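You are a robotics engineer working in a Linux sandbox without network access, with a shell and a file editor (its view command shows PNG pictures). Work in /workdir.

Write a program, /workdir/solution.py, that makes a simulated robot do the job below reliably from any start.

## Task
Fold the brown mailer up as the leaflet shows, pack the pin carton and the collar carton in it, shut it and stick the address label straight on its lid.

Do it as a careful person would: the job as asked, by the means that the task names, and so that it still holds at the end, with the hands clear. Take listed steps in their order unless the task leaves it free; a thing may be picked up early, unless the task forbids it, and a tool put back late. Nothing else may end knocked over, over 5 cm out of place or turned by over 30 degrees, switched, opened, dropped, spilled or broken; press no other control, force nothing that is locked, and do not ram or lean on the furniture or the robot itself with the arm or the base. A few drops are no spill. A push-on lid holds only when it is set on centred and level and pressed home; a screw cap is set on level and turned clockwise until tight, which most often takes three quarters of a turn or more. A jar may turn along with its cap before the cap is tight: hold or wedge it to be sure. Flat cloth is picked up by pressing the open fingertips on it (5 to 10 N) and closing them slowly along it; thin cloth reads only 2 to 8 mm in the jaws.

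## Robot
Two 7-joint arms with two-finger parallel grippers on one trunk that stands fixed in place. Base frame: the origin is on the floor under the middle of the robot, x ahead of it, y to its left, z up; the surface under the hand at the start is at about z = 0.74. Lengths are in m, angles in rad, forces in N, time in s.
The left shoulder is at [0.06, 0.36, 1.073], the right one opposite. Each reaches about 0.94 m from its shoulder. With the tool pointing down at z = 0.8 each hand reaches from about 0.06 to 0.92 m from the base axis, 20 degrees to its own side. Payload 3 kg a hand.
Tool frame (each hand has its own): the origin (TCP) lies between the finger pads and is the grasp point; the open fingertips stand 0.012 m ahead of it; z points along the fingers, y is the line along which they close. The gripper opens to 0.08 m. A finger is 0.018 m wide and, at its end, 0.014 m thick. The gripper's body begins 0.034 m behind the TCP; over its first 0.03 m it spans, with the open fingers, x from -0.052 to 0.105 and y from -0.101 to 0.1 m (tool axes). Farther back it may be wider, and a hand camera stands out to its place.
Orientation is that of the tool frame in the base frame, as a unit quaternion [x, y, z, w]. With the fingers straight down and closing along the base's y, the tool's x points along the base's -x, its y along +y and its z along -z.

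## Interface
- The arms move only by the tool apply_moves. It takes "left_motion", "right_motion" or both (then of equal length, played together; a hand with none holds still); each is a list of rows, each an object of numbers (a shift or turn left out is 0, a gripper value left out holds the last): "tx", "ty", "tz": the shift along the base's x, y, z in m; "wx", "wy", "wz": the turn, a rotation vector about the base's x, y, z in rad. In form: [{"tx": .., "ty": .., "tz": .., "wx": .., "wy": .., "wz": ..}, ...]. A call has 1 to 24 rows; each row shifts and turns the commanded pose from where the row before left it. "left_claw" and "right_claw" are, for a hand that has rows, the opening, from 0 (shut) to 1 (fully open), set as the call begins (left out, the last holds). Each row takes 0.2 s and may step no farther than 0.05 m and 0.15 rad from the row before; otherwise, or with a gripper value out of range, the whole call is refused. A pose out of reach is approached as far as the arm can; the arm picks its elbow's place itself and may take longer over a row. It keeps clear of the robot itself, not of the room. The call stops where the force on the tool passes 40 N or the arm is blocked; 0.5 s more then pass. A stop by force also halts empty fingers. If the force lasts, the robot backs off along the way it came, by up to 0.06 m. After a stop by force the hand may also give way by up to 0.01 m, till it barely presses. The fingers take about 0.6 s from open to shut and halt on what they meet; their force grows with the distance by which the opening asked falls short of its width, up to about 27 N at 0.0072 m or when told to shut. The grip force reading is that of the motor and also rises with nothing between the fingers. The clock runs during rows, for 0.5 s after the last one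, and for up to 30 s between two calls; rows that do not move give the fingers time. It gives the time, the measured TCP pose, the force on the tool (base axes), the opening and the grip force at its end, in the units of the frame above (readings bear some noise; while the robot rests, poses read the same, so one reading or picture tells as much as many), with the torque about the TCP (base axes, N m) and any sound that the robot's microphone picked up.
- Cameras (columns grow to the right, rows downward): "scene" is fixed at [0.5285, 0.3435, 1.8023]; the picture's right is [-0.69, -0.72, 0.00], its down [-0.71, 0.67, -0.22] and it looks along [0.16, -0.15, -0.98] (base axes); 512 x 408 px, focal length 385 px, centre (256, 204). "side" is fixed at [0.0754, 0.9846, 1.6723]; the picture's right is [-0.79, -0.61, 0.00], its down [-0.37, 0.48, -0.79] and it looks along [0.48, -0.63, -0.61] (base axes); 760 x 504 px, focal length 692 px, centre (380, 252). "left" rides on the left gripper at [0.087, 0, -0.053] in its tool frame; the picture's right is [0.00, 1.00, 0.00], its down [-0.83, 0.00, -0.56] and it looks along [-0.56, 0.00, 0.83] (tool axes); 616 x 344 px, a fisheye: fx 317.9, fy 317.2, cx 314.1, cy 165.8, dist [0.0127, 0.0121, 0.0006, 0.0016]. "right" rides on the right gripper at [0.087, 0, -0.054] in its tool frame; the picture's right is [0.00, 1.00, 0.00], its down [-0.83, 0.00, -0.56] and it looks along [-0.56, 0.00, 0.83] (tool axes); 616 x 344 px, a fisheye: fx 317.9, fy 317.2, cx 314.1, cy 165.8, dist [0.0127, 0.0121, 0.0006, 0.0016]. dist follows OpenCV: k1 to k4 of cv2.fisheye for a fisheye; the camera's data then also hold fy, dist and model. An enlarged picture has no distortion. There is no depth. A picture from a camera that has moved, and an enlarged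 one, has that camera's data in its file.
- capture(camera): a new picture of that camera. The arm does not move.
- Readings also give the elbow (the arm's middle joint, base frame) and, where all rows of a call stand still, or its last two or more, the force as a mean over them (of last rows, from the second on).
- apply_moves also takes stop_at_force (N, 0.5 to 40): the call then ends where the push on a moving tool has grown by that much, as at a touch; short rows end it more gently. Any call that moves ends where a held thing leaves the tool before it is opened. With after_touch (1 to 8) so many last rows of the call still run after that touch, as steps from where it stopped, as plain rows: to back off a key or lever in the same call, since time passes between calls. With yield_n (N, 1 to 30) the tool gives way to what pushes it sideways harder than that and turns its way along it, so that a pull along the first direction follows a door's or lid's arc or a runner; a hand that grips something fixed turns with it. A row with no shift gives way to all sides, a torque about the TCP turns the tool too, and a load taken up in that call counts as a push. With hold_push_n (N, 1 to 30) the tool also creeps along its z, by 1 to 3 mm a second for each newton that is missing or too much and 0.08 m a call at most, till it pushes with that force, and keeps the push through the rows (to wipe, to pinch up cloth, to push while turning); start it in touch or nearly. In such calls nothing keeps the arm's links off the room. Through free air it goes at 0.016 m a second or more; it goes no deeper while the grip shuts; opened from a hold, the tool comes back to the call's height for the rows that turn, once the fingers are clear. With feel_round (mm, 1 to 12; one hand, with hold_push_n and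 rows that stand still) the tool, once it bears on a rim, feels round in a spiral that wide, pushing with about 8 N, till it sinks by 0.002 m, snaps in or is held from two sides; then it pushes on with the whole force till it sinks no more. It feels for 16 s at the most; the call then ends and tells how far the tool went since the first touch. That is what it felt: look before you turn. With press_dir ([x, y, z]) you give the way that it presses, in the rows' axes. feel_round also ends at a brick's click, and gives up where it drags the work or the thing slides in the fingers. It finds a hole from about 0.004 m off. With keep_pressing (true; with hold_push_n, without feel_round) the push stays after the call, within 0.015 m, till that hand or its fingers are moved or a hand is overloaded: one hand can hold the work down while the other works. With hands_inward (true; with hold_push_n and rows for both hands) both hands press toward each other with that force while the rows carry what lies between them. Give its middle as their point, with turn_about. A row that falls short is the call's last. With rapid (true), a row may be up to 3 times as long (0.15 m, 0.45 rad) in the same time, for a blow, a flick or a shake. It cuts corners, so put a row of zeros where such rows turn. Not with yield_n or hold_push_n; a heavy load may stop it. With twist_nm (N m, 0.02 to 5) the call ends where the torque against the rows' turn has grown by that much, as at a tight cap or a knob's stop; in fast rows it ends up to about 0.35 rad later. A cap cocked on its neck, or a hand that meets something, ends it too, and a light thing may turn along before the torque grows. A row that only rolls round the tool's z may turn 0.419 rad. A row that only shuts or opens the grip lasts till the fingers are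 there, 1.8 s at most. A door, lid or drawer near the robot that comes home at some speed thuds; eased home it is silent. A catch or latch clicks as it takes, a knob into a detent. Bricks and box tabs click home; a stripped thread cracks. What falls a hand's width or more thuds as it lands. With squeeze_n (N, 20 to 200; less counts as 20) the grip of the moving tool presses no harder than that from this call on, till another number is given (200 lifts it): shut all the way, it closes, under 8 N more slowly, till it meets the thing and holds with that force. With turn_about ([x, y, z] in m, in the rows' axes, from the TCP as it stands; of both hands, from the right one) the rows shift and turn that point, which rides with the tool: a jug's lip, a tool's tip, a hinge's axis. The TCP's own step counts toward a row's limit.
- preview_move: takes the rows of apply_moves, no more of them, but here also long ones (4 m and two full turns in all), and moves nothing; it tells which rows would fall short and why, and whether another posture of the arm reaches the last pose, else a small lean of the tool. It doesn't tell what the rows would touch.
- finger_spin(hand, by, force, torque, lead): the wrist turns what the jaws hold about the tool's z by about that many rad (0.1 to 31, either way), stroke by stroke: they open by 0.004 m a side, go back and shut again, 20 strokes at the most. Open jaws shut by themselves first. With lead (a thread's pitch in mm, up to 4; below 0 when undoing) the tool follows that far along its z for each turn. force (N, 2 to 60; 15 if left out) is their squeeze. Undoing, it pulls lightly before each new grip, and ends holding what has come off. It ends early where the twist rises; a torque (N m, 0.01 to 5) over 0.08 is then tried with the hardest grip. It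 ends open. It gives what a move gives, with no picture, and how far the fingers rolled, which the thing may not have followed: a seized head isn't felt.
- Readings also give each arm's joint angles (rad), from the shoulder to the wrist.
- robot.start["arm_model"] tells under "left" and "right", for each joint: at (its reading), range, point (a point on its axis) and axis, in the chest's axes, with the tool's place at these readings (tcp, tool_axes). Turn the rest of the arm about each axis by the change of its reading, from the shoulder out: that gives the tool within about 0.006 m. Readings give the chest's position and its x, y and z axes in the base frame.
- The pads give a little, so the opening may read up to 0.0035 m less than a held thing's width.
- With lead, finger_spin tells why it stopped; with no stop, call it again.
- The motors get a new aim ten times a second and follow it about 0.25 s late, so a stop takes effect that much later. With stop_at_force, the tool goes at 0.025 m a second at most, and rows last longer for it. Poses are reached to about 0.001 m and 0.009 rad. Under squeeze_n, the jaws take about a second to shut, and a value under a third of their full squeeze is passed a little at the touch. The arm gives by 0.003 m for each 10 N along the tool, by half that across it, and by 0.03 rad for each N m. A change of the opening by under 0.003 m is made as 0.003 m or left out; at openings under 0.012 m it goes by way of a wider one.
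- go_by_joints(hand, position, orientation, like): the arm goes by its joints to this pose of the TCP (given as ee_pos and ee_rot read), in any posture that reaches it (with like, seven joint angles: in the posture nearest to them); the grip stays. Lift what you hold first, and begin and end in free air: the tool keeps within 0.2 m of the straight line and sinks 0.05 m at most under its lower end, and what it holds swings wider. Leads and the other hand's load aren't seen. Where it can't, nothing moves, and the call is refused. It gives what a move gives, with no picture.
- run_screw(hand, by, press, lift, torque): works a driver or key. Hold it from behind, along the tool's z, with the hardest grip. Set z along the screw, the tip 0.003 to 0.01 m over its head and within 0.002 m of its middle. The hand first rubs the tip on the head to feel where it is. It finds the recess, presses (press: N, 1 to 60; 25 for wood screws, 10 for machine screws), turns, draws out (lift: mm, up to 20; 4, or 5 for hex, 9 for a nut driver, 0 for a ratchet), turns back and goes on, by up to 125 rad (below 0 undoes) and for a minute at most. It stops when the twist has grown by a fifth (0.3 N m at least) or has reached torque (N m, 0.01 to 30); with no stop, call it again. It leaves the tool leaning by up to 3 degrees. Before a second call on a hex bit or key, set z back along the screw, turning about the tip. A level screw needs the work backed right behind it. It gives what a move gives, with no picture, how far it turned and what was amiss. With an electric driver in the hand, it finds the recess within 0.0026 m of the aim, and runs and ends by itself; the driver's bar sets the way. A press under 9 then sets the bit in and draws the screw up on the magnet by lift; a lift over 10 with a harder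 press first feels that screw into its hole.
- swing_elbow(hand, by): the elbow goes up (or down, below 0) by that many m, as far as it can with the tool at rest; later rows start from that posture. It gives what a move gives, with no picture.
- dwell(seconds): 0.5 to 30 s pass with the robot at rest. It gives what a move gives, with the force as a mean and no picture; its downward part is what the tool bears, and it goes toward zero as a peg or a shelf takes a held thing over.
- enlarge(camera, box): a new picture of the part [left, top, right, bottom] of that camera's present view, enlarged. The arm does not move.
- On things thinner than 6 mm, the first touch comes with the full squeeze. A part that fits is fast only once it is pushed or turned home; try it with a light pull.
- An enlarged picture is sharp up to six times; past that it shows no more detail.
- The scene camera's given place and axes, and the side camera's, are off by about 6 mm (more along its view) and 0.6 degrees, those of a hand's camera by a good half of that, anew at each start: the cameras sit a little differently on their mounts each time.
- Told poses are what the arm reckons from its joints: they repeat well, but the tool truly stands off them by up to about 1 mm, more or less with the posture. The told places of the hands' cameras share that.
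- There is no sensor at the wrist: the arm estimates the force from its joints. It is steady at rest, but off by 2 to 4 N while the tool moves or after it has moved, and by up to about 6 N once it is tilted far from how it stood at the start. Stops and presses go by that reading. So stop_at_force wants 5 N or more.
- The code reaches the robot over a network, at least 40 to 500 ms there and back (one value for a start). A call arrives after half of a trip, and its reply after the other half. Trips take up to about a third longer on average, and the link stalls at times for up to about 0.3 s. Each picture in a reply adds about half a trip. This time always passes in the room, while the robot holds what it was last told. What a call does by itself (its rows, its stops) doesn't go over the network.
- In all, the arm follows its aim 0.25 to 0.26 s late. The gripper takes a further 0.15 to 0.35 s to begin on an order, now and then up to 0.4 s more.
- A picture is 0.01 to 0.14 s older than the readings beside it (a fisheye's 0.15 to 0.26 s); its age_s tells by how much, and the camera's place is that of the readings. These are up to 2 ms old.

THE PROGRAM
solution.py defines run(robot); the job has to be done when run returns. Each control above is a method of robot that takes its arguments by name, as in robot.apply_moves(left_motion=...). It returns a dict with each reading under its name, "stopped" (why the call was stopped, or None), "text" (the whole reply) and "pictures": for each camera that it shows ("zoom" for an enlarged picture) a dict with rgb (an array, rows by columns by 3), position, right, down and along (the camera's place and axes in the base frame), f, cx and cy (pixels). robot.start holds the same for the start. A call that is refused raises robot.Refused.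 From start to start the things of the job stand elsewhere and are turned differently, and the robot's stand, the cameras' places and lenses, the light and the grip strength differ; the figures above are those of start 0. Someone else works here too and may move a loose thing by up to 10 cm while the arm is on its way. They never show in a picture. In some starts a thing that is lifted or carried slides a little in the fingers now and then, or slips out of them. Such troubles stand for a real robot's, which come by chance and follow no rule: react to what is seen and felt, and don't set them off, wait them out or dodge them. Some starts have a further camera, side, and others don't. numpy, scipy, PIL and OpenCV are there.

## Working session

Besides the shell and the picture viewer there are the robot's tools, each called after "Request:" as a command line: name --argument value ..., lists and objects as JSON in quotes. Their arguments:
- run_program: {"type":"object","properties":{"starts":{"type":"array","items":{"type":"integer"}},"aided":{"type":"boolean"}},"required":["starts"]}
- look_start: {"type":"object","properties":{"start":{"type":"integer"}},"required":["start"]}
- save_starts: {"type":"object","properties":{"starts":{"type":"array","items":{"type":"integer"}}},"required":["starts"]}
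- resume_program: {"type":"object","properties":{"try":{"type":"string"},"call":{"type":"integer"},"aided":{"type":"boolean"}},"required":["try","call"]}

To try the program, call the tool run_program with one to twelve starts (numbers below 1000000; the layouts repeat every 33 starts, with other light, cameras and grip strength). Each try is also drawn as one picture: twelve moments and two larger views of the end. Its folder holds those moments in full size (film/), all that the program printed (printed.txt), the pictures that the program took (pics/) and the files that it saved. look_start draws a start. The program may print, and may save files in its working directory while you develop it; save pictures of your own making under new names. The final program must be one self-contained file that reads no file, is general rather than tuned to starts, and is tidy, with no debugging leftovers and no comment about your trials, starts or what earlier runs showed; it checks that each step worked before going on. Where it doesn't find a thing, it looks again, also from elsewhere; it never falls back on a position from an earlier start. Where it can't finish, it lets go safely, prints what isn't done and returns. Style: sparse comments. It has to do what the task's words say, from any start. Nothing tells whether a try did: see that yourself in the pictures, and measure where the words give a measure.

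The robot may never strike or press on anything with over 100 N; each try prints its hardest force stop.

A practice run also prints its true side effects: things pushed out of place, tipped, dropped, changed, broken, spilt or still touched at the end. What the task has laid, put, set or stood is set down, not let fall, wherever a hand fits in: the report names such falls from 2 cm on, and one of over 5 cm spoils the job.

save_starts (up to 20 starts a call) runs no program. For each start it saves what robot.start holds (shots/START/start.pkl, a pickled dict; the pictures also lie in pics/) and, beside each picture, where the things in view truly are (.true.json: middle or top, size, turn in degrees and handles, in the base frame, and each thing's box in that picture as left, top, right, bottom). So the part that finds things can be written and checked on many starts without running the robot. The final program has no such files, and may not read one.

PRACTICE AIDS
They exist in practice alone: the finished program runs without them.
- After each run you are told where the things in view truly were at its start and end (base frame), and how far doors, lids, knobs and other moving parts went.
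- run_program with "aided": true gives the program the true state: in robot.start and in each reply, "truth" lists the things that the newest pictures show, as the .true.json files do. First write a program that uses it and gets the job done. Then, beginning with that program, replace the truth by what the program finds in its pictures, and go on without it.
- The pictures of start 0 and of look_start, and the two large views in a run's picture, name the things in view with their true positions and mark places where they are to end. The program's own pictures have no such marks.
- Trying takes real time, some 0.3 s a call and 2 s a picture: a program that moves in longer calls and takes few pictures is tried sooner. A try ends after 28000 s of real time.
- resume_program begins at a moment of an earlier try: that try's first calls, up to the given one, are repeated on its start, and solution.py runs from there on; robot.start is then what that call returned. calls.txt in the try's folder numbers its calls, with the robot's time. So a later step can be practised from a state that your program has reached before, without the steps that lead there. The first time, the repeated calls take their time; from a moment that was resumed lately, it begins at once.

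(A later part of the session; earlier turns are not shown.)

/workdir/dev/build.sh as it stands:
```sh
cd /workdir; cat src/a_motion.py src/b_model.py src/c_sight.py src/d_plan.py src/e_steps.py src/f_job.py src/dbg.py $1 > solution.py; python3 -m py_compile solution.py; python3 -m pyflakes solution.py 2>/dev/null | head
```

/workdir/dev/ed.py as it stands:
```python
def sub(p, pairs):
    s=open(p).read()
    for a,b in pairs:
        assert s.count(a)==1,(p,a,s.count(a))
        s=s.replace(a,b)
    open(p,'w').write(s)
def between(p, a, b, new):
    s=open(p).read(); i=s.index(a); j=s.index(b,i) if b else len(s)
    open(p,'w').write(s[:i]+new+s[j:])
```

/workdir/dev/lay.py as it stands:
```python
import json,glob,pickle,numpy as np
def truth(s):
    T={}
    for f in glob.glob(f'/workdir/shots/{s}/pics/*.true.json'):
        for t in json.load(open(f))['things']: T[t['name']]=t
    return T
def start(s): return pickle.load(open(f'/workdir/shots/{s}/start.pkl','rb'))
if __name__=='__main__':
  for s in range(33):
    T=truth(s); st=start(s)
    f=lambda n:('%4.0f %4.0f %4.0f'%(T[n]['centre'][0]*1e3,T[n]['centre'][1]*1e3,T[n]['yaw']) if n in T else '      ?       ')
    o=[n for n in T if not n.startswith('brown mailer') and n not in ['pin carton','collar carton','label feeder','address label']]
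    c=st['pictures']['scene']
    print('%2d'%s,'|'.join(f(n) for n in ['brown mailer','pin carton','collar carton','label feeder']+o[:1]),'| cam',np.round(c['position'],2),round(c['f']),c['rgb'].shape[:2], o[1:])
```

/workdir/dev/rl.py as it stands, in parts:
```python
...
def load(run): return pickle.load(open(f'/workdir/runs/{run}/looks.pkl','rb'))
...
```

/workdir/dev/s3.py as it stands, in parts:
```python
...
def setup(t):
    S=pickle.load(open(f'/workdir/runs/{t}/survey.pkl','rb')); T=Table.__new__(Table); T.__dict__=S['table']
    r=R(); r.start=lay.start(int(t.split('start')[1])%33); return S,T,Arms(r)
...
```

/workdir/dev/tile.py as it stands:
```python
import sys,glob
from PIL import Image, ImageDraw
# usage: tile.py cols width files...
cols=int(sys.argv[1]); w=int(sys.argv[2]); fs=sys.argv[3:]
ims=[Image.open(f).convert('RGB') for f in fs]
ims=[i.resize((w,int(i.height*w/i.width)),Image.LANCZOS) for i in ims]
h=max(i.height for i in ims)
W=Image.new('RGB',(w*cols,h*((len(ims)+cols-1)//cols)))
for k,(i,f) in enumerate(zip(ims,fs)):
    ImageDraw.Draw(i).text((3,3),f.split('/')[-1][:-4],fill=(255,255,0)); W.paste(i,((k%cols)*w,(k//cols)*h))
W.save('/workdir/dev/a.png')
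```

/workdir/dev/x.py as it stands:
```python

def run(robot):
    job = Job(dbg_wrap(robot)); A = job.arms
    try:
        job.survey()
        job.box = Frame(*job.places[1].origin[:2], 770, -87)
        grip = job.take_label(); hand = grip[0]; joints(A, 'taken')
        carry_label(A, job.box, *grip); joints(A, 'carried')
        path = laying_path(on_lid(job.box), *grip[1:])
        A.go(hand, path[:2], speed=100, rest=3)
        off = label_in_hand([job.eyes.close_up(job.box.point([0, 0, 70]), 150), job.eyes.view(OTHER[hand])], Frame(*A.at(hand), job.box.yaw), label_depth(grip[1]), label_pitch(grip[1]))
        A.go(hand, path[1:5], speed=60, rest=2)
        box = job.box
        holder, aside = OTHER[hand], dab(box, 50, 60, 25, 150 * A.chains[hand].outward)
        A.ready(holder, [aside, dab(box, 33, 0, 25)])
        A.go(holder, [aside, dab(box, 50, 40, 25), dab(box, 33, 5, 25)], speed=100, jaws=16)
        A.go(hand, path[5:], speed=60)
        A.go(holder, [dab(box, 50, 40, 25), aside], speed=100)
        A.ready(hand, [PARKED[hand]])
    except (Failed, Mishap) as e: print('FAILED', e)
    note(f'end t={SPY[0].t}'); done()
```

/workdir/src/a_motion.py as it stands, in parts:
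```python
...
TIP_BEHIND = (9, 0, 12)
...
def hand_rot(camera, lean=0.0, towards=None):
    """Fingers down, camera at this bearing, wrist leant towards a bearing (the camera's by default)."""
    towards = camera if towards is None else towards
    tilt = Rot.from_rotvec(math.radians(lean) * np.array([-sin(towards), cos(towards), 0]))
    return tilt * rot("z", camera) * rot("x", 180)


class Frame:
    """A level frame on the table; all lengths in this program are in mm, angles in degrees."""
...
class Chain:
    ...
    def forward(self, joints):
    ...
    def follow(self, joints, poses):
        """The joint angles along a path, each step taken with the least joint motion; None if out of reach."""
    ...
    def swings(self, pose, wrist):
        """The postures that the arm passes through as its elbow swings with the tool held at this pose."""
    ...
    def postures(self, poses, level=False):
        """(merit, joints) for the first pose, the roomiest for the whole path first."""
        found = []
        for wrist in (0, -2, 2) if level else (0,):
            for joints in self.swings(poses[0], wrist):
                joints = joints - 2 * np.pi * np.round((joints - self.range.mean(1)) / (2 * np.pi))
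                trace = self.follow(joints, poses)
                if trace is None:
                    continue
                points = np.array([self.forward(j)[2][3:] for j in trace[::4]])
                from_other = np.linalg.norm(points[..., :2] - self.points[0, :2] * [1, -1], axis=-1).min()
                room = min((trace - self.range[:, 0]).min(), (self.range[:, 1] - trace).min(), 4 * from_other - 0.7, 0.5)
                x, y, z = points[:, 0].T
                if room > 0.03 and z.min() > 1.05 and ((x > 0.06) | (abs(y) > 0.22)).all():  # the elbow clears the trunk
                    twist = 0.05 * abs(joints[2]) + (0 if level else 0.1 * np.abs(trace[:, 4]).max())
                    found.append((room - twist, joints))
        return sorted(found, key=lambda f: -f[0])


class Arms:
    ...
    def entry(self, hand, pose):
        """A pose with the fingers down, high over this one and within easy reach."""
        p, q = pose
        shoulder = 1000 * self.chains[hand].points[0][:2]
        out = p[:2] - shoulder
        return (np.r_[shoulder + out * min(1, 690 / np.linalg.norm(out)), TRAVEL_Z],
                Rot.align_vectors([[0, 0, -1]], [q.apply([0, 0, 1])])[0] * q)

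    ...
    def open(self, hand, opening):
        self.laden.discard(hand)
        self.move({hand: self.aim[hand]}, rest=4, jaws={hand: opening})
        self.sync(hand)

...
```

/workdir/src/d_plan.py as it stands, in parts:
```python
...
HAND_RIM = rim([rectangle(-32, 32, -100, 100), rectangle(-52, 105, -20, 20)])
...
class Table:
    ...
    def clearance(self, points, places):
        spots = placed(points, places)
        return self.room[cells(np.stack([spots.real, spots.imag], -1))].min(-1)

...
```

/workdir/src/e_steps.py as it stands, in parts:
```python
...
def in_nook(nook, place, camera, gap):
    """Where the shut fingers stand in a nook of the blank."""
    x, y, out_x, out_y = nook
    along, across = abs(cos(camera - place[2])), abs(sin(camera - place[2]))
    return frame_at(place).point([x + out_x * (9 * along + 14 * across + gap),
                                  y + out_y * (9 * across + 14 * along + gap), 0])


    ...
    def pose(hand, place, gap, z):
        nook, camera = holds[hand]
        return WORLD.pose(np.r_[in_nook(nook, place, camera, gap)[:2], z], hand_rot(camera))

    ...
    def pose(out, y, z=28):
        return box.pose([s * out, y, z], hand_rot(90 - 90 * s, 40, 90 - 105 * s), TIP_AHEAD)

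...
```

```bash
cd /workdir; cat dev/s3.py; cat dev/mkres.py; grep -v 'heard\|edge \|inside\|^\.$\|^ *$\|in hand\|glance\|again' runs/059_start1/printed.txt | head -40;  grep -v 'heard\|edge \|inside\|^\.$\|^ *$\|in hand\|glance\|again' runs/059_start4/printed.txt | head -40
```

```text
import sys,pickle; sys.path.insert(0,'/workdir'); sys.path.insert(0,'/workdir/dev')
from solution import *
import lay
class R: pass
def setup(t):
    S=pickle.load(open(f'/workdir/runs/{t}/survey.pkl','rb')); T=Table.__new__(Table); T.__dict__=S['table']
    r=R(); r.start=lay.start(int(t.split('start')[1])%33); return S,T,Arms(r)
if __name__=='__main__':
  S,T,A=setup('055_start3'); goal=frame_at(S['places'][0]); print(S['places'],T.edge)
  for p in ([609,137,-115],[645,89,-31],[651,86,-22]):
    way=T.route(FLAT_BLANK,42,frame_at(p),goal); print(way.round())
    for pair in NOOK_PAIRS:
        for nooks in (dict(zip(HANDS, pair)), dict(zip(HANDS, pair[::-1]))):
            camera=180
            tips = {hand: np.array([in_nook(nooks[hand], place, camera, 4)[:2] for place in way]) for hand in HANDS}
            print(nooks, 'dy', (tips["left"] - tips["right"])[[0,-1], 1], [(h,np.linalg.norm(xy - 1000 * A.chains[h].points[0][:2], axis=1)[[0,-1]], T.clearance(HAND_RIM, np.c_[xy, np.full(len(xy), camera)])[[0,-1]], xy[[0,-1],0]) for h,xy in tips.items()])
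    print(best_cage(A,T,way))
# usage: mkres.py try call 'code'  -> dev/x.py that restores the job state as of the last look before that call
import sys,pickle,numpy as np,base64,zlib
t,call,code=sys.argv[1],int(sys.argv[2]),sys.argv[3]
S=pickle.load(open(f'/workdir/runs/{t}/survey.pkl','rb')); L=[l for l in pickle.load(open(f'/workdir/runs/{t}/looks.pkl','rb')) if l['n']<=call+1]
S['table']['room']=S['table']['room'].astype(np.int16)
if L: S['look']={k:L[-1][k] for k in ('states','near','result') if k in L[-1]}
blob=base64.b64encode(zlib.compress(pickle.dumps(S))).decode()
open('/workdir/dev/x.py','w').write(f'''
def run(robot):
    import base64, zlib
    S = pickle.loads(zlib.decompress(base64.b64decode("{blob}")))
    job = Job(dbg_wrap(robot)); A = job.arms
    job.eyes.mounts[:] = S['mounts']; job.table = Table.__new__(Table); job.table.__dict__ = S['table']
    job.places = [frame_at(p) for p in S['places']]; job.cartons = {{n: frame_at(p) for n, p in S['cartons'].items()}}; job.box = frame_at(S['box'])
    if 'look' in S:
        r = S['look'].get('result') or (S['look']['near'], S['look']['states'][0], S['look']['states'][0])
        job.box, job.folds = Mailer(*r[0], r[1] if isinstance(r[1], dict) else {{}}), r[2]
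        if not isinstance(r[1], dict): job.box.pieces = r[1]
    job.misfit = 0; dbg_survey(job)
    try:
'''+''.join('        '+l+'\n' for l in code.split('\n'))+'''    except (Failed, Mishap) as e: print('FAILED', e)
    dbg_end(job)
''')
[55]   STOPPED ['fetch_carton'] stopped in row 13 (left hand): the held thing left the tool; the commanded pose is now the measured one
[55] set the pin carton aside: the left hand was stopped
[86]   look t=131 at [501. -35. 119.] err [ 0.9  0.3 -0. ] misfit [11] 
[86] slide {'left': ((133, 53.5, 1, 1), 180), 'right': ((-133, -53.5, -1, -1), 120)} [500.9 -34.7 119. ] [480.  60.   0.]
[116]   look t=204 at [478.  51.  -2.] err [ 0.4 -0.3 -0.3] misfit [38] 
[139] raise the front wall
[147]   look t=269 at [479.  51.  -2.] err [ 0.9  0.4 -0.3] misfit [12, 5407, 2786, 1156, 109, 9160] fw=87 lfe=-20 rfe=-20
[147] raise the back wall: the right arm can't reach its work
[147] raise the back wall
[153]   look t=281 at [479.  51.  -2.] err [ 1.   0.3 -0.3] misfit [40844, 12, 4999, 18299, 29745, 12] fw=87 lfe=-20 rfe=-20
[153] raise the back wall: the right arm can't reach its work
[153] raise the back wall
[159]   look t=295 at [479.  51.  -2.] err [ 0.9  0.3 -0.3] misfit [40780, 12, 4914, 18318, 29720, 12] fw=87 lfe=-20 rfe=-20
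[159] raise the back wall: the right arm can't reach its work
[159] raise the back wall
[165]   look t=310 at [479.  51.  -2.] err [ 0.9  0.2 -0.3] misfit [40706, 12, 4877, 18393, 29727, 12] fw=87 lfe=-20 rfe=-20
[165] raise the back wall: the right arm can't reach its work
[165] raise the back wall
[171]   look t=324 at [479.  51.  -2.] err [ 0.9  0.2 -0.3] misfit [40647, 16, 4981, 18328, 29732, 16] fw=87 lfe=-20 rfe=-20
Stopped: couldn't raise the back wall. Not done: fold the mailer up, pack the cartons, shut the mailer, stick the label on.
[172] end address label [ -27. -424.   75.] yaw -84.0 tilt 0
[172] end pin carton [120. 519.  10.] yaw -178.0 tilt 0
[172] end collar carton [-15. 512.   9.] yaw 2.0 tilt 0
[172] fw=87 lfe=-20 rfe=-20
[172] end t=324
[33] set the collar carton aside: the fingers missed the collar carton
[82]   look t=128 at [617. -45. 149.] err [0.  1.5 0.3] misfit [31] 
[82] slide {'left': ((133, -53.5, 1, -1), 180), 'right': ((-133, 53.5, -1, 1), 150)} [617.  -45.5 149.3] [592.7 -76.4  51.1]
[113]   look t=194 at [586. -73.  53.] err [0.4 0.5 0.2] misfit [24] 
[113] slide {'left': ((72.7, 209, 1, 1), 180), 'right': ((-133, -53.5, -1, -1), 150)} [586.4 -72.5  53.2] [528.  60.   0.]
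[141]   look t=253 at [517.  65.   4.] err [-0.3  0.8 -0.1] misfit [41] 
[164] raise the front wall
[172]   look t=318 at [517.  65.   4.] err [0.4 0.3 0. ] misfit [12, 5217, 2671, 1345, 247, 8516] fw=88 lfe=-23 rfe=-23
[172] raise the back wall: the right arm can't reach its work
[172] raise the back wall
[178]   look t=331 at [517.  65.   4.] err [0.4 0.4 0. ] misfit [40085, 24, 5167, 25992, 30486, 24] fw=88 lfe=-23 rfe=-23
[178] raise the back wall: the right arm can't reach its work
[178] raise the back wall
[184]   look t=344 at [517.  65.   4.] err [0.4 0.3 0.1] misfit [40355, 24, 5137, 26065, 30516, 24] fw=88 lfe=-23 rfe=-23
[184] raise the back wall: the right arm can't reach its work
[184] raise the back wall
[190]   look t=360 at [517.  65.   4.] err [0.4 0.4 0. ] misfit [40316, 24, 5123, 26182, 30507, 24] fw=88 lfe=-23 rfe=-23
[190] raise the back wall: the right arm can't reach its work
[190] raise the back wall
[196]   look t=374 at [517.  65.   4.] err [0.4 0.4 0. ] misfit [40349, 24, 5191, 26018, 30524, 24] fw=88 lfe=-23 rfe=-23
Stopped: couldn't raise the back wall. Not done: fold the mailer up, pack the cartons, shut the mailer, stick the label on.
[197] end address label [ 100. -442.   75.] yaw -91.0 tilt 0
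[197] end pin carton [139. 492.  10.] yaw -4.0 tilt 0
[197] end collar carton [  3. 500.   9.] yaw 176.0 tilt 0
[197] fw=88 lfe=-23 rfe=-23
[197] end t=374
```

```bash
cd /workdir; bash dev/build.sh; cat > dev/s5.py <<'E'
import sys; sys.path.insert(0,'/workdir/dev')
from s3 import *
S,T,A=setup('059_start1')
for bx,by in ((479,51),(517,65),(560,60),(480,150),(470,20)):
    box=Frame(bx,by,740,-2)
    pose_at=lambda z: box.pose([-156, 0, z], hand_rot(180, 30), TIP_BEHIND)
    poses=[pose_at(130),pose_at(3)]
    c=A.chains['right']; poses=[A.entry('right',poses[0])]+poses
    print(bx,by)
    for joints in c.swings(poses[0],0):
        joints = joints - 2 * np.pi * np.round((joints - c.range.mean(1)) / (2 * np.pi))
        trace=c.follow(joints,poses)
        if trace is None: print('none'); continue
        points = np.array([c.forward(j)[2][3:] for j in trace[::4]])
        fo=np.linalg.norm(points[..., :2] - c.points[0, :2] * [1, -1], axis=-1).min()
        print(np.round(joints,2), 'room %.2f'%min((trace - c.range[:, 0]).min(), (c.range[:, 1] - trace).min()), 'fo %.2f'%fo, 'elbow', (points[:,0].min(0)*1000).round(), (points[:,0].max(0)*1000).round())
E
python3 dev/s5.py
```

```text
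479 51
[ 1.  -0.1 -0.   2.3 -0.   1.   1. ] room -0.39 fo 0.37 elbow [  79. -328. 1314.] [ 174. -171. 1398.]
[ 1.2 -0.1 -0.2  2.3 -0.   1.   1.1] room -0.36 fo 0.37 elbow [  88. -334. 1313.] [ 145. -155. 1397.]
[ 1.5 -0.2 -0.5  2.3 -0.1  1.   1.1] room -0.31 fo 0.37 elbow [  99. -340. 1307.] [ 113. -138. 1397.]
[ 1.8 -0.2 -0.7  2.3 -0.1  1.   1.1] room -0.18 fo 0.37 elbow [  78. -347. 1296.] [ 112. -122. 1395.]
[ 2.  -0.2 -0.9  2.3 -0.2  1.   1.2] room 0.02 fo 0.37 elbow [  49. -357. 1282.] [ 130. -110. 1392.]
[ 2.2 -0.4 -1.1  2.3 -0.4  1.1  1.3] room 0.22 fo 0.37 elbow [  31. -372. 1272.] [ 159. -102. 1391.]
[ 2.4 -0.5 -1.2  2.2 -0.5  1.1  1.4] room 0.17 fo 0.37 elbow [  16. -391. 1291.] [ 200. -120. 1386.]
[ 2.5 -0.7 -1.3  2.2 -0.7  1.2  1.6] room -0.46 fo 0.37 elbow [ 215. -410. 1268.] [ 300. -253. 1358.]
[ 2.6 -0.9 -1.3  2.2 -0.9  1.4  1.7] room -0.33 fo 0.37 elbow [ 282. -421. 1239.] [ 331. -284. 1312.]
[ 0.8 -0.1  0.2  2.3  0.   1.   1. ] room -0.40 fo 0.37 elbow [  69. -322. 1312.] [ 202. -188. 1397.]
[ 0.5 -0.2  0.5  2.3  0.1  1.   1. ] room -0.40 fo 0.37 elbow [  58. -315. 1305.] [ 232. -207. 1397.]
[ 0.3 -0.2  0.7  2.3  0.1  1.   0.9] room -0.38 fo 0.37 elbow [  44. -306. 1290.] [ 267. -230. 1395.]
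[ 0.  -0.2  0.9  2.3  0.2  1.   0.9] room 0.38 fo 0.37 elbow [  20. -292. 1267.] [  48. -100. 1391.]
[-0.2 -0.4  1.1  2.3  0.4  1.1  0.8] room 0.48 fo 0.37 elbow [ -49. -270. 1252.] [  -8.  -96. 1380.]
[-0.3 -0.5  1.2  2.2  0.5  1.1  0.6] room 0.49 fo 0.37 elbow [ -92. -238. 1232.] [ -42.  -94. 1357.]
[-0.5 -0.7  1.3  2.2  0.7  1.2  0.5] room 0.55 fo 0.35 elbow [-129. -202. 1177.] [ -84.  -94. 1320.]
[-0.6 -0.9  1.3  2.2  0.9  1.4  0.4] room 0.36 fo 0.34 elbow [-172. -165. 1099.] [-113. -115. 1270.]
517 65
[ 1.  -0.1 -0.   2.2 -0.   1.   1. ] room -0.28 fo 0.38 elbow [  98. -304. 1303.] [ 176. -159. 1393.]
[ 0.7 -0.1  0.2  2.2  0.   1.   1. ] room -0.30 fo 0.38 elbow [  95. -302. 1303.] [ 204. -177. 1393.]
[ 0.5 -0.1  0.5  2.2  0.   1.   1. ] room -0.31 fo 0.38 elbow [  91. -300. 1298.] [ 231. -196. 1393.]
[ 0.2 -0.1  0.7  2.2  0.1  1.   0.9] room -0.31 fo 0.38 elbow [  87. -296. 1290.] [ 255. -213. 1392.]
[-0.  -0.1  1.   2.2  0.1  1.   0.9] room -0.30 fo 0.38 elbow [  79. -292. 1280.] [ 277. -230. 1392.]
[-0.3 -0.1  1.2  2.2  0.2  1.   0.9] room 0.47 fo 0.38 elbow [  23. -289. 1256.] [ 103.  -90. 1390.]
[-0.5 -0.3  1.3  2.1  0.3  1.1  0.8] room 0.46 fo 0.38 elbow [ -28. -255. 1242.] [  30.  -84. 1381.]
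[-0.6 -0.4  1.4  2.1  0.5  1.1  0.6] room 0.49 fo 0.37 elbow [ -62. -220. 1224.] [ -11.  -80. 1360.]
[-0.6 -0.6  1.4  2.1  0.7  1.2  0.5] room 0.60 fo 0.35 elbow [ -94. -182. 1177.] [ -48.  -75. 1325.]
[ 1.2 -0.1 -0.2  2.2 -0.   1.   1. ] room -0.23 fo 0.38 elbow [ 101. -306. 1299.] [ 145. -140. 1393.]
[ 1.5 -0.1 -0.5  2.2 -0.   1.   1. ] room -0.10 fo 0.38 elbow [ 104. -309. 1290.] [ 109. -121. 1393.]
[ 1.7 -0.1 -0.7  2.2 -0.1  1.   1. ] room 0.12 fo 0.38 elbow [  76. -311. 1276.] [ 109. -105. 1392.]
[ 1.9 -0.1 -1.   2.2 -0.1  1.   1.1] room 0.35 fo 0.38 elbow [  56. -316. 1264.] [ 116.  -95. 1392.]
[ 2.2 -0.1 -1.2  2.2 -0.2  1.   1.1] room 0.56 fo 0.38 elbow [  27. -324. 1257.] [ 128.  -90. 1390.]
[ 2.4 -0.3 -1.3  2.1 -0.3  1.1  1.2] room 0.43 fo 0.38 elbow [   5. -340. 1252.] [ 154.  -88. 1385.]
[ 2.5 -0.4 -1.4  2.1 -0.5  1.1  1.4] room -0.55 fo 0.38 elbow [ 154. -365. 1272.] [ 289. -240. 1382.]
[ 2.5 -0.6 -1.4  2.1 -0.7  1.2  1.5] room -0.45 fo 0.38 elbow [ 225. -388. 1259.] [ 308. -255. 1355.]
560 60
[ 0.9  0.  -0.   2.1 -0.   1.1  0.9] room -0.19 fo 0.42 elbow [ 114. -292. 1294.] [ 186. -156. 1388.]
[ 0.6  0.   0.2  2.1 -0.   1.1  0.9] room -0.22 fo 0.42 elbow [ 114. -293. 1295.] [ 214. -177. 1388.]
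[ 0.4  0.   0.5  2.1 -0.   1.1  0.9] room -0.23 fo 0.42 elbow [ 115. -293. 1292.] [ 239. -197. 1388.]
[ 0.1  0.   0.7  2.1 -0.   1.1  0.9] room -0.23 fo 0.42 elbow [ 116. -294. 1286.] [ 261. -216. 1388.]
[-0.1  0.   1.   2.1 -0.   1.1  0.9] room -0.23 fo 0.42 elbow [ 117. -295. 1279.] [ 278. -231. 1388.]
[-0.3  0.   1.2  2.1 -0.   1.1  0.9] room -0.22 fo 0.42 elbow [ 122. -301. 1274.] [ 288. -239. 1388.]
[-0.5  0.1  1.5  2.1 -0.1  1.1  1. ] room -0.22 fo 0.42 elbow [ 133. -307. 1272.] [ 291. -242. 1387.]
[-0.6  0.2  1.6  2.1 -0.2  1.1  1.1] room -0.22 fo 0.42 elbow [ 157. -326. 1271.] [ 293. -244. 1383.]
[-0.6  0.4  1.6  2.1 -0.5  1.1  1.3] room -0.22 fo 0.42 elbow [ 192. -357. 1266.] [ 301. -251. 1369.]
[ 1.1  0.  -0.2  2.1  0.   1.1  0.9] room -0.11 fo 0.42 elbow [ 113. -292. 1288.] [ 153. -132. 1388.]
[ 1.4  0.  -0.5  2.1  0.   1.1  0.9] room 0.09 fo 0.42 elbow [ 112. -291. 1276.] [ 117. -110. 1388.]
[ 1.6  0.  -0.7  2.1  0.   1.1  0.9] room 0.36 fo 0.42 elbow [  86. -290. 1263.] [ 111.  -96. 1388.]
[ 1.9  0.  -1.   2.1  0.   1.1  0.9] room 0.57 fo 0.42 elbow [  55. -290. 1253.] [ 110.  -88. 1388.]
[ 2.1  0.  -1.2  2.1  0.   1.1  0.9] room 0.57 fo 0.42 elbow [  29. -285. 1246.] [ 105.  -83. 1388.]
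[ 2.3  0.1 -1.5  2.1  0.1  1.1  0.8] room 0.51 fo 0.42 elbow [  22. -270. 1238.] [  87.  -78. 1386.]
[ 2.4  0.2 -1.6  2.1  0.2  1.1  0.7] room 0.46 fo 0.40 elbow [  -3. -244. 1235.] [  56.  -77. 1378.]
[ 2.4  0.4 -1.6  2.1  0.5  1.1  0.6] room 0.47 fo 0.38 elbow [ -32. -204. 1219.] [  18.  -71. 1357.]
480 150
[ 1.1  0.1 -0.   2.  -0.   1.1  1.1] room -0.09 fo 0.30 elbow [ 112. -256. 1280.] [ 135. -119. 1378.]
[ 0.8  0.1  0.2  2.  -0.   1.1  1.1] room -0.16 fo 0.30 elbow [ 119. -259. 1281.] [ 168. -132. 1378.]
[ 0.6  0.1  0.5  2.  -0.1  1.1  1.2] room -0.21 fo 0.30 elbow [ 127. -263. 1278.] [ 196. -145. 1378.]
[ 0.4  0.1  0.8  2.  -0.1  1.1  1.2] room -0.23 fo 0.30 elbow [ 137. -268. 1272.] [ 221. -157. 1377.]
[ 0.1  0.2  1.   2.  -0.2  1.1  1.2] room -0.24 fo 0.30 elbow [ 152. -274. 1262.] [ 242. -165. 1375.]
[-0.   0.3  1.2  2.  -0.3  1.1  1.3] room -0.25 fo 0.30 elbow [ 176. -284. 1255.] [ 257. -173. 1369.]
[-0.1  0.4  1.4  1.9 -0.5  1.1  1.4] room -0.25 fo 0.30 elbow [ 210. -298. 1248.] [ 270. -181. 1357.]
[-0.2  0.6  1.5  1.9 -0.7  1.2  1.6] room -0.25 fo 0.30 elbow [ 243. -312. 1236.] [ 289. -193. 1332.]
[-0.2  0.8  1.6  1.9 -0.8  1.4  1.7] room -0.24 fo 0.30 elbow [ 284. -322. 1216.] [ 314. -212. 1298.]
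[ 1.3  0.1 -0.2  2.   0.   1.1  1.1] room 0.04 fo 0.30 elbow [  97. -252. 1274.] [ 105. -106. 1378.]
[ 1.6  0.1 -0.5  2.   0.1  1.1  1.1] room 0.22 fo 0.30 elbow [  64. -248. 1263.] [  97.  -94. 1378.]
[ 1.8  0.1 -0.8  2.   0.1  1.1  1.1] room 0.45 fo 0.30 elbow [  31. -243. 1248.] [  87.  -86. 1377.]
[ 2.   0.2 -1.   2.   0.2  1.1  1. ] room 0.68 fo 0.30 elbow [  -5. -234. 1230.] [  71.  -79. 1374.]
[ 2.2  0.3 -1.2  2.   0.3  1.1  0.9] room 0.56 fo 0.30 elbow [ -38. -219. 1211.] [  44.  -76. 1367.]
[ 2.3  0.4 -1.4  1.9  0.5  1.1  0.8] room 0.46 fo 0.30 elbow [ -69. -195. 1188.] [   6.  -75. 1350.]
[ 2.4  0.6 -1.5  1.9  0.7  1.2  0.7] room 0.40 fo 0.28 elbow [-102. -167. 1152.] [ -33.  -78. 1320.]
[ 2.4  0.8 -1.6  1.9  0.8  1.4  0.6] room 0.36 fo 0.27 elbow [-134. -139. 1100.] [ -65.  -87. 1278.]
470 20
[ 1.  -0.2 -0.   2.4 -0.   1.   1. ] room -0.48 fo 0.39 elbow [  62. -353. 1323.] [ 186. -191. 1400.]
[ 1.2 -0.2 -0.2  2.4 -0.1  1.   1.1] room -0.48 fo 0.39 elbow [  78. -363. 1323.] [ 159. -174. 1399.]
[ 1.5 -0.3 -0.5  2.4 -0.1  1.   1.1] room -0.46 fo 0.39 elbow [  95. -373. 1320.] [ 130. -158. 1398.]
[ 1.7 -0.3 -0.7  2.4 -0.2  1.   1.2] room -0.42 fo 0.39 elbow [  98. -385. 1312.] [ 115. -141. 1395.]
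[ 1.9 -0.4 -0.9  2.4 -0.3  1.1  1.3] room -0.30 fo 0.39 elbow [  61. -399. 1298.] [ 142. -123. 1394.]
[ 2.1 -0.5 -1.1  2.3 -0.5  1.1  1.4] room -0.05 fo 0.39 elbow [  31. -417. 1279.] [ 178. -108. 1390.]
[ 2.3 -0.7 -1.1  2.3 -0.7  1.2  1.5] room -0.04 fo 0.39 elbow [  21. -436. 1276.] [ 225. -107. 1390.]
[ 2.4 -0.9 -1.2  2.3 -0.8  1.4  1.6] room -0.39 fo 0.39 elbow [ 242. -450. 1262.] [ 316. -287. 1344.]
[ 2.5 -1.1 -1.2  2.3 -1.   1.5  1.8] room -0.32 fo 0.39 elbow [ 314. -454. 1217.] [ 352. -329. 1277.]
[ 0.7 -0.2  0.2  2.4  0.1  1.   1. ] room -0.47 fo 0.39 elbow [  47. -343. 1319.] [ 216. -211. 1399.]
[ 0.5 -0.3  0.5  2.4  0.1  1.   0.9] room -0.44 fo 0.39 elbow [  30. -332. 1305.] [ 255. -239. 1397.]
[ 0.3 -0.3  0.7  2.4  0.2  1.   0.8] room 0.16 fo 0.40 elbow [   8. -317. 1297.] [  42. -125. 1393.]
[ 0.  -0.4  0.9  2.4  0.3  1.1  0.8] room 0.36 fo 0.39 elbow [ -38. -296. 1265.] [  -3. -103. 1383.]
[-0.2 -0.5  1.1  2.3  0.5  1.1  0.6] room 0.39 fo 0.39 elbow [ -81. -267. 1257.] [ -22. -103. 1364.]
[-0.3 -0.7  1.1  2.3  0.7  1.2  0.5] room 0.44 fo 0.38 elbow [-129. -231. 1222.] [ -72. -101. 1332.]
[-0.4 -0.9  1.2  2.3  0.8  1.4  0.4] room 0.47 fo 0.37 elbow [-172. -193. 1130.] [-122. -118. 1286.]
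[-0.6 -1.1  1.2  2.3  1.   1.5  0.3] room 0.19 fo 0.37 elbow [-203. -167. 1046.] [-142. -151. 1228.]
```

```bash
cd /workdir; python3 - <<'E'
import sys; sys.path.insert(0,'dev')
from ed import *
sub('src/a_motion.py',[("""                if room > 0.03 and z.min() > 1.05 and ((x > 0.06) | (abs(y) > 0.22)).all():  # the elbow clears the trunk
""","""                off_trunk = not level or ((x > 0.06) | (abs(y) > 0.22)).all()
                if room > 0.03 and z.min() > 1.05 and off_trunk:
""")])
E
grep -v 'heard\|inside\|^\.$\|^ *$\|in hand\|glance\|again' runs/059_start3/printed.txt | cut -c1-260 | head -40; sed -n 180,204p runs/059_start3/calls.txt | cut -c1-220; ls runs/059_start3/pics | tail -50 | tr '\n' ' '; ls runs/059_start3/film
```

```text
[25] survey t=35 blank [ 609.  137. -115.] err [0.5 0.2 0.2] cartons [([-0.9, -0.3,  0.5]), ([-1.3,  0.7,  0.7])] edge 500.0 places [([678.,  90.]), ([555.,  80.])] room 27 19
[32] set the pin carton aside: the fingers missed the pin carton
[74]   look t=127 at [ 610.  137. -115.] err [0.5 0.2 0.2] misfit [43] 
[74] slide {'left': ((-133, 53.5, -1, 1), 180), 'right': ((133, -53.5, 1, -1), 180)} [ 609.5  137.2 -114.8] [655.8  85.5 -19.8]
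[101]   look t=188 at [652.  85. -21.] err [1.3 0.3 0.1] misfit [55] 
[101] slide {'left': ((72.7, 209, 1, 1), 180), 'right': ((-133, -53.5, -1, -1), 180)} [652.3  85.3 -20.9] [678.  90.   0.]
[125]   look t=234 at [677.  86.  -0.] err [ 0.6 -0.1 -0. ] misfit [45] 
[140]   edge 1.0 [ -1 -10   2] [-5  0 24] | [0 0 0] [-5  0 23]
[148] raise the front wall
[156]   look t=300 at [678.  86.   0.] err [0.8 0.5 0.1] misfit [5, 5742, 2785, 2048, 26, 9497] fw=86 lfe=-13 rfe=-13
[171]   edge 0.4 [ 1 10 -1] [-2 -7 30] | [4 8 2] [-2 -7 30]
[183] raise the back wall
[191]   look t=396 at [678.  86.  -1.] err [1.  0.5 0.4] misfit [0, 37230, 26253, 19446, 14319, 42284] bw=85 fw=84 lbe=-9 lfe=-13 lid=5 rbe=-9 rfe=-13 tf=19
[196]    unmoved [6848. 1134.]
[196] drag: the mailer has moved
[209]   look t=442 at [678.  85.  -0.] err [1.2 0.3 0.5] misfit [1385] bw=72 fw=84 lbe=-9 lfe=-13 lid=5 rbe=-9 rfe=-13 tf=62
[214]    unmoved [  0. 223.]
[226]   look t=480 at [555.  83. -90.] err [1.5 0.7 0.1] misfit [2537] bw=72 fw=86 lbe=-9 lfe=-13 lid=5 rbe=-9 rfe=-13 tf=62
[233]   look t=489 at [556.  83. -90.] err [1.5 0.6 0.1] misfit [2545] bw=72 fw=86 lbe=-9 lfe=-13 lid=5 rbe=-9 rfe=-13 tf=62
[240]   look t=497 at [555.  83. -90.] err [1.5 0.6 0.1] misfit [2513] bw=72 fw=86 lbe=-9 lfe=-13 lid=5 rbe=-9 rfe=-13 tf=62
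Stopped: the mailer doesn't look as it should. Not done: fold the mailer up, pack the cartons, shut the mailer, stick the label on.
[242] end address label [350. 156.  75.] yaw 24.0 tilt 0
[242] end pin carton [-513.   21.   10.] yaw 90.0 tilt 0
[242] end collar carton [-514.  156.    9.] yaw -90.0 tilt 0
[242] bw=72 fw=86 lbe=-9 lfe=-13 lid=5 rbe=-9 rfe=-13 tf=62
[242] end t=497
180 376.5 s dwell
181 380.7 s apply_moves
182 383.2 s apply_moves
183 385.0 s apply_moves
184 387.0 s apply_moves
185 390.9 s go_by_joints
186 392.6 s apply_moves
187 394.4 s go_by_joints
188 395.7 s dwell
189 395.9 s enlarge
190 396.4 s capture
191 396.7 s capture
192 412.5 s go_by_joints
193 414.5 s apply_moves
194 418.8 s apply_moves
195 419.1 s enlarge
196 419.5 s capture
197 421.8 s apply_moves
198 423.8 s apply_moves
199 424.1 s capture
200 427.8 s apply_moves
201 431.4 s go_by_joints
202 433.7 s go_by_joints
203 434.0 s capture
204 438.6 s go_by_joints
224_zoom.json 224_zoom.png 225_left.json 225_left.png 226_right.json 226_right.png 231_zoom.json 231_zoom.png 232_right.json 232_right.png 235_scene.json 235_scene.png 239_scene.json 239_scene.png 243_zoom.json 243_zoom.png 244_left.json 244_left.png 245_right.json 245_right.png 249_zoom.json 249_zoom.png 250_right.json 250_right.png 261_zoom.json 261_zoom.png 262_left.json 262_left.png 263_right.json 263_right.png 264_scene.json 264_scene.png 268_zoom.json 268_zoom.png 269_left.json 269_left.png 270_right.json 270_right.png 271_scene.json 271_scene.png 275_zoom.json 275_zoom.png 276_left.json 276_left.png 277_right.json 277_right.png 278_scene.json 278_scene.png 279_scene.json 279_scene.png 00_0s.png
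01_20s.png
02_39s.png
03_70s.png
04_98s.png
05_135s.png
06_210s.png
07_291s.png
08_393s.png
09_434s.png
10_492s.png
11_504s.png
```

```bash
cd /workdir; ls runs/059_start3/pics | grep png | tr '\n' ' '; python3 dev/tile.py 3 600 runs/059_start3/film/08_393s.png runs/059_start3/pics/224_zoom.png runs/059_start3/pics/231_zoom.png runs/059_start3/pics/232_right.png runs/059_start3/film/09_434s.png runs/059_start3/pics/243_zoom.png
```

```text
000_left.png 000_right.png 000_scene.png 000_side.png 001_scene.png 005_scene.png 006_scene.png 011_zoom.png 012_left.png 013_right.png 018_zoom.png 019_left.png 021_right.png 026_left.png 027_right.png 028_scene.png 029_scene.png 030_scene.png 031_scene.png 035_left.png 042_scene.png 047_scene.png 051_left.png 065_scene.png 066_scene.png 070_left.png 084_scene.png 089_zoom.png 090_left.png 091_right.png 097_zoom.png 104_zoom.png 115_scene.png 122_zoom.png 123_left.png 124_right.png 130_zoom.png 137_zoom.png 142_scene.png 149_zoom.png 150_left.png 151_right.png 154_zoom.png 155_right.png 159_zoom.png 160_right.png 184_zoom.png 185_left.png 186_right.png 190_zoom.png 191_left.png 194_zoom.png 195_left.png 224_zoom.png 225_left.png 226_right.png 231_zoom.png 232_right.png 235_scene.png 239_scene.png 243_zoom.png 244_left.png 245_right.png 249_zoom.png 250_right.png 261_zoom.png 262_left.png 263_right.png 264_scene.png 268_zoom.png 269_left.png 270_right.png 271_scene.png 275_zoom.png 276_left.png 277_right.png 278_scene.png 279_scene.png 
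```

View /workdir/dev/a.png

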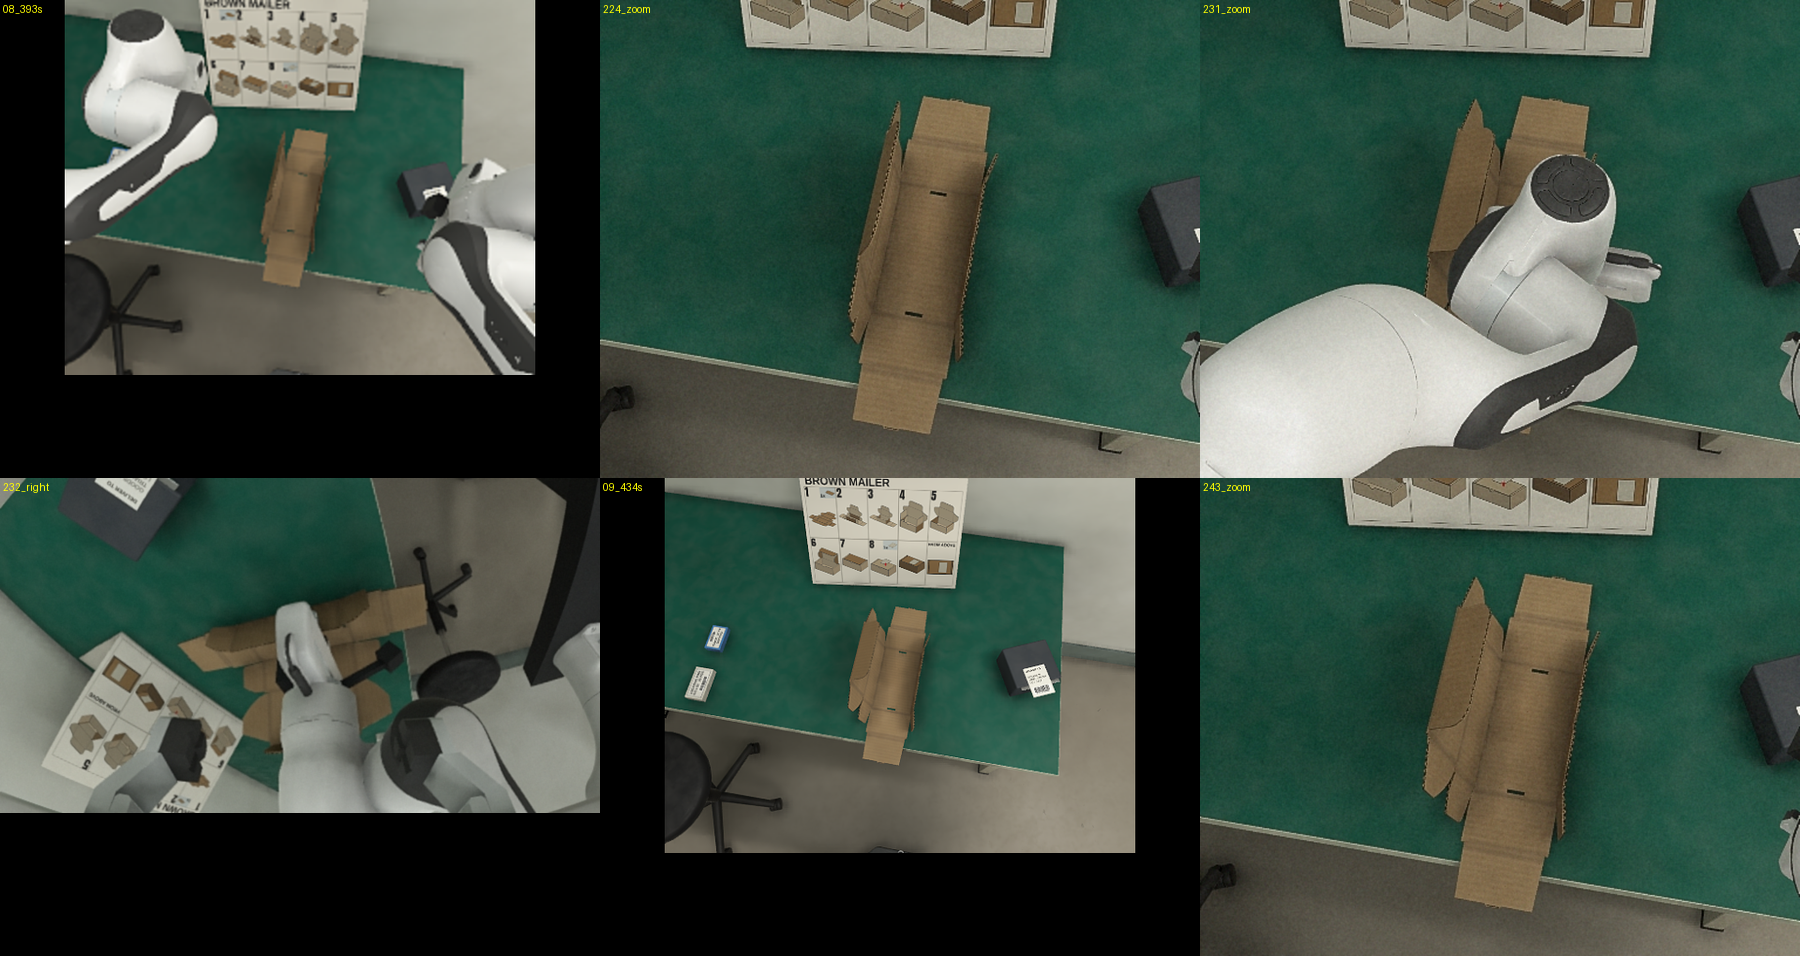

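```bash
cd /workdir; grep -v 'heard\|inside\|^\.$\|^ *$\|in hand\|glance\|again' runs/059_start27/printed.txt | cut -c1-260 | head -14; ls runs/059_start27/pics | grep png | head -50| tr '\n' ' '; ls runs/059_start27/film; python3 - <<'E'
import sys; sys.path.insert(0,'/workdir/dev')
from s3 import *
import json
S,T,A=setup('059_start27')
print(S['box'],S['places'],T.edge)
print([ (t['name'],t.get('centre'),t.get('size'),t.get('yaw')) for t in json.load(open('/workdir/shots/27/pics/000_scene.true.json')) ] if 0 else '')
E
ls shots/27 shots/27/pics; cat dev/lay.py
```

```text
[26] survey t=30 blank [ 538. -176.  -34.] err [-0.7  0.8  0.1] cartons [([ 1.8,  0.7, -1.8]), ([ 1.8, -0.2, -0.3])] edge 350.0 places [([528.,  60.]), ([560.,   0.])] room 51 36
[62]   look t=94 at [ 538. -176.  -34.] err [-0.6  0.7  0.1] misfit [23] 
[62] slide {'left': ((-133, -53.5, -1, -1), 180), 'right': ((133, 53.5, 1, 1), 180)} [ 538.4 -176.3  -33.9] [ 521.4 -137.6  -26.3]
[90]   look t=145 at [ 524. -145.  -26.] err [-0.2  0.2 -0.2] misfit [30] 
[90] slide {'left': ((-133, 53.5, -1, 1), 180), 'right': ((133, -53.5, 1, -1), 120)} [ 523.8 -144.8  -26.2] [528.  60.  -0.]
[96]   STOPPED ['slide_blank'] stopped in row 5 (right hand): the force on the tool passed its limit at 40 N (the readings are from after the
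[96] slide: the right hand was stopped
[109]   look t=181 at [ 524. -145.  -26.] err [-0.1  0.1 -0.1] misfit [30] 
[109] slide {'left': ((-133, 53.5, -1, 1), 180), 'right': ((133, -53.5, 1, -1), 120)} [ 523.9 -144.9  -26.1] [528.  60.   0.]
[115]   STOPPED ['slide_blank'] stopped in row 5 (right hand): the force on the tool passed its limit at 40 N (the readings are from after the
[115] slide: the right hand was stopped
[128]   look t=218 at [ 524. -145.  -26.] err [-0.2  0.3 -0.2] misfit [33] 
[128] slide {'left': ((-133, 53.5, -1, 1), 180), 'right': ((133, -53.5, 1, -1), 120)} [ 523.8 -144.7  -26.2] [528.  60.   0.]
[134]   STOPPED ['slide_blank'] stopped in row 5 (right hand): the force on the tool passed its limit at 40 N (the readings are from after the
000_left.png 000_right.png 000_scene.png 000_side.png 001_scene.png 006_scene.png 007_scene.png 012_zoom.png 013_left.png 014_right.png 019_zoom.png 020_left.png 021_right.png 026_left.png 027_right.png 028_scene.png 029_scene.png 030_scene.png 031_scene.png 035_left.png 049_scene.png 050_scene.png 054_left.png 068_scene.png 073_zoom.png 074_left.png 075_right.png 082_zoom.png 090_zoom.png 097_scene.png 103_scene.png 107_zoom.png 108_left.png 109_right.png 116_zoom.png 123_scene.png 130_zoom.png 131_left.png 132_right.png 138_zoom.png 145_scene.png 152_zoom.png 153_left.png 154_right.png 160_zoom.png 166_scene.png 173_zoom.png 174_left.png 175_right.png 181_zoom.png 00_0s.png
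01_20s.png
02_39s.png
03_60s.png
04_88s.png
05_126s.png
06_168s.png
07_217s.png
08_299s.png
09_337s.png
10_374s.png
11_401s.png
[ 538.3 -176.2  -33.9] [array([528.,  60.,   0.]), array([560.,   0., -90.])] 350.0

shots/27:
pics
start.pkl

shots/27/pics:
000_left.json
000_left.png
000_left.true.json
000_right.json
000_right.png
000_right.true.json
000_scene.json
000_scene.png
000_scene.true.json
000_side.json
000_side.png
000_side.true.json
import json,glob,pickle,numpy as np
def truth(s):
    T={}
    for f in glob.glob(f'/workdir/shots/{s}/pics/*.true.json'):
        for t in json.load(open(f))['things']: T[t['name']]=t
    return T
def start(s): return pickle.load(open(f'/workdir/shots/{s}/start.pkl','rb'))
if __name__=='__main__':
  for s in range(33):
    T=truth(s); st=start(s)
    f=lambda n:('%4.0f %4.0f %4.0f'%(T[n]['centre'][0]*1e3,T[n]['centre'][1]*1e3,T[n]['yaw']) if n in T else '      ?       ')
    o=[n for n in T if not n.startswith('brown mailer') and n not in ['pin carton','collar carton','label feeder','address label']]
    c=st['pictures']['scene']
    print('%2d'%s,'|'.join(f(n) for n in ['brown mailer','pin carton','collar carton','label feeder']+o[:1]),'| cam',np.round(c['position'],2),round(c['f']),c['rgb'].shape[:2], o[1:])
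```

```bash
cd /workdir; python3 dev/tile.py 3 600 runs/059_start27/pics/073_zoom.png runs/059_start27/pics/107_zoom.png runs/059_start27/pics/116_zoom.png runs/059_start27/pics/109_right.png runs/059_start27/room.png runs/059_start27/film/06_168s.png; python3 - <<'E'
import sys; sys.path.insert(0,'/workdir/dev')
from s3 import *
S,T,A=setup('059_start27')
print(lay.truth(27)['label feeder'], lay.truth(27)['address label'])
p=np.array([523.8,-144.8,-26.2]); t=in_nook((133,-53.5,1,-1),p,120,4); print(t, T.clearance(HAND_RIM,np.r_[t[:2],120]))
E
```

```text
{'name': 'label feeder', 'centre': [0.682, -0.396, 0.777], 'size': [0.12, 0.118, 0.075], 'yaw': -101.0, 'tilt': 0, 'foot_top_z': [0.74, 0.815], 'box': [-62, 57, 6, 161]} {'name': 'address label', 'centre': [0.637, -0.387, 0.815], 'size': [0.056, 0.076, 0.0], 'yaw': -101.0, 'tilt': 0, 'foot_top_z': [0.815, 0.816], 'box': [-60, 115, -56, 124]}
[ 627.7 -278.5  740. ] 21.581398
```

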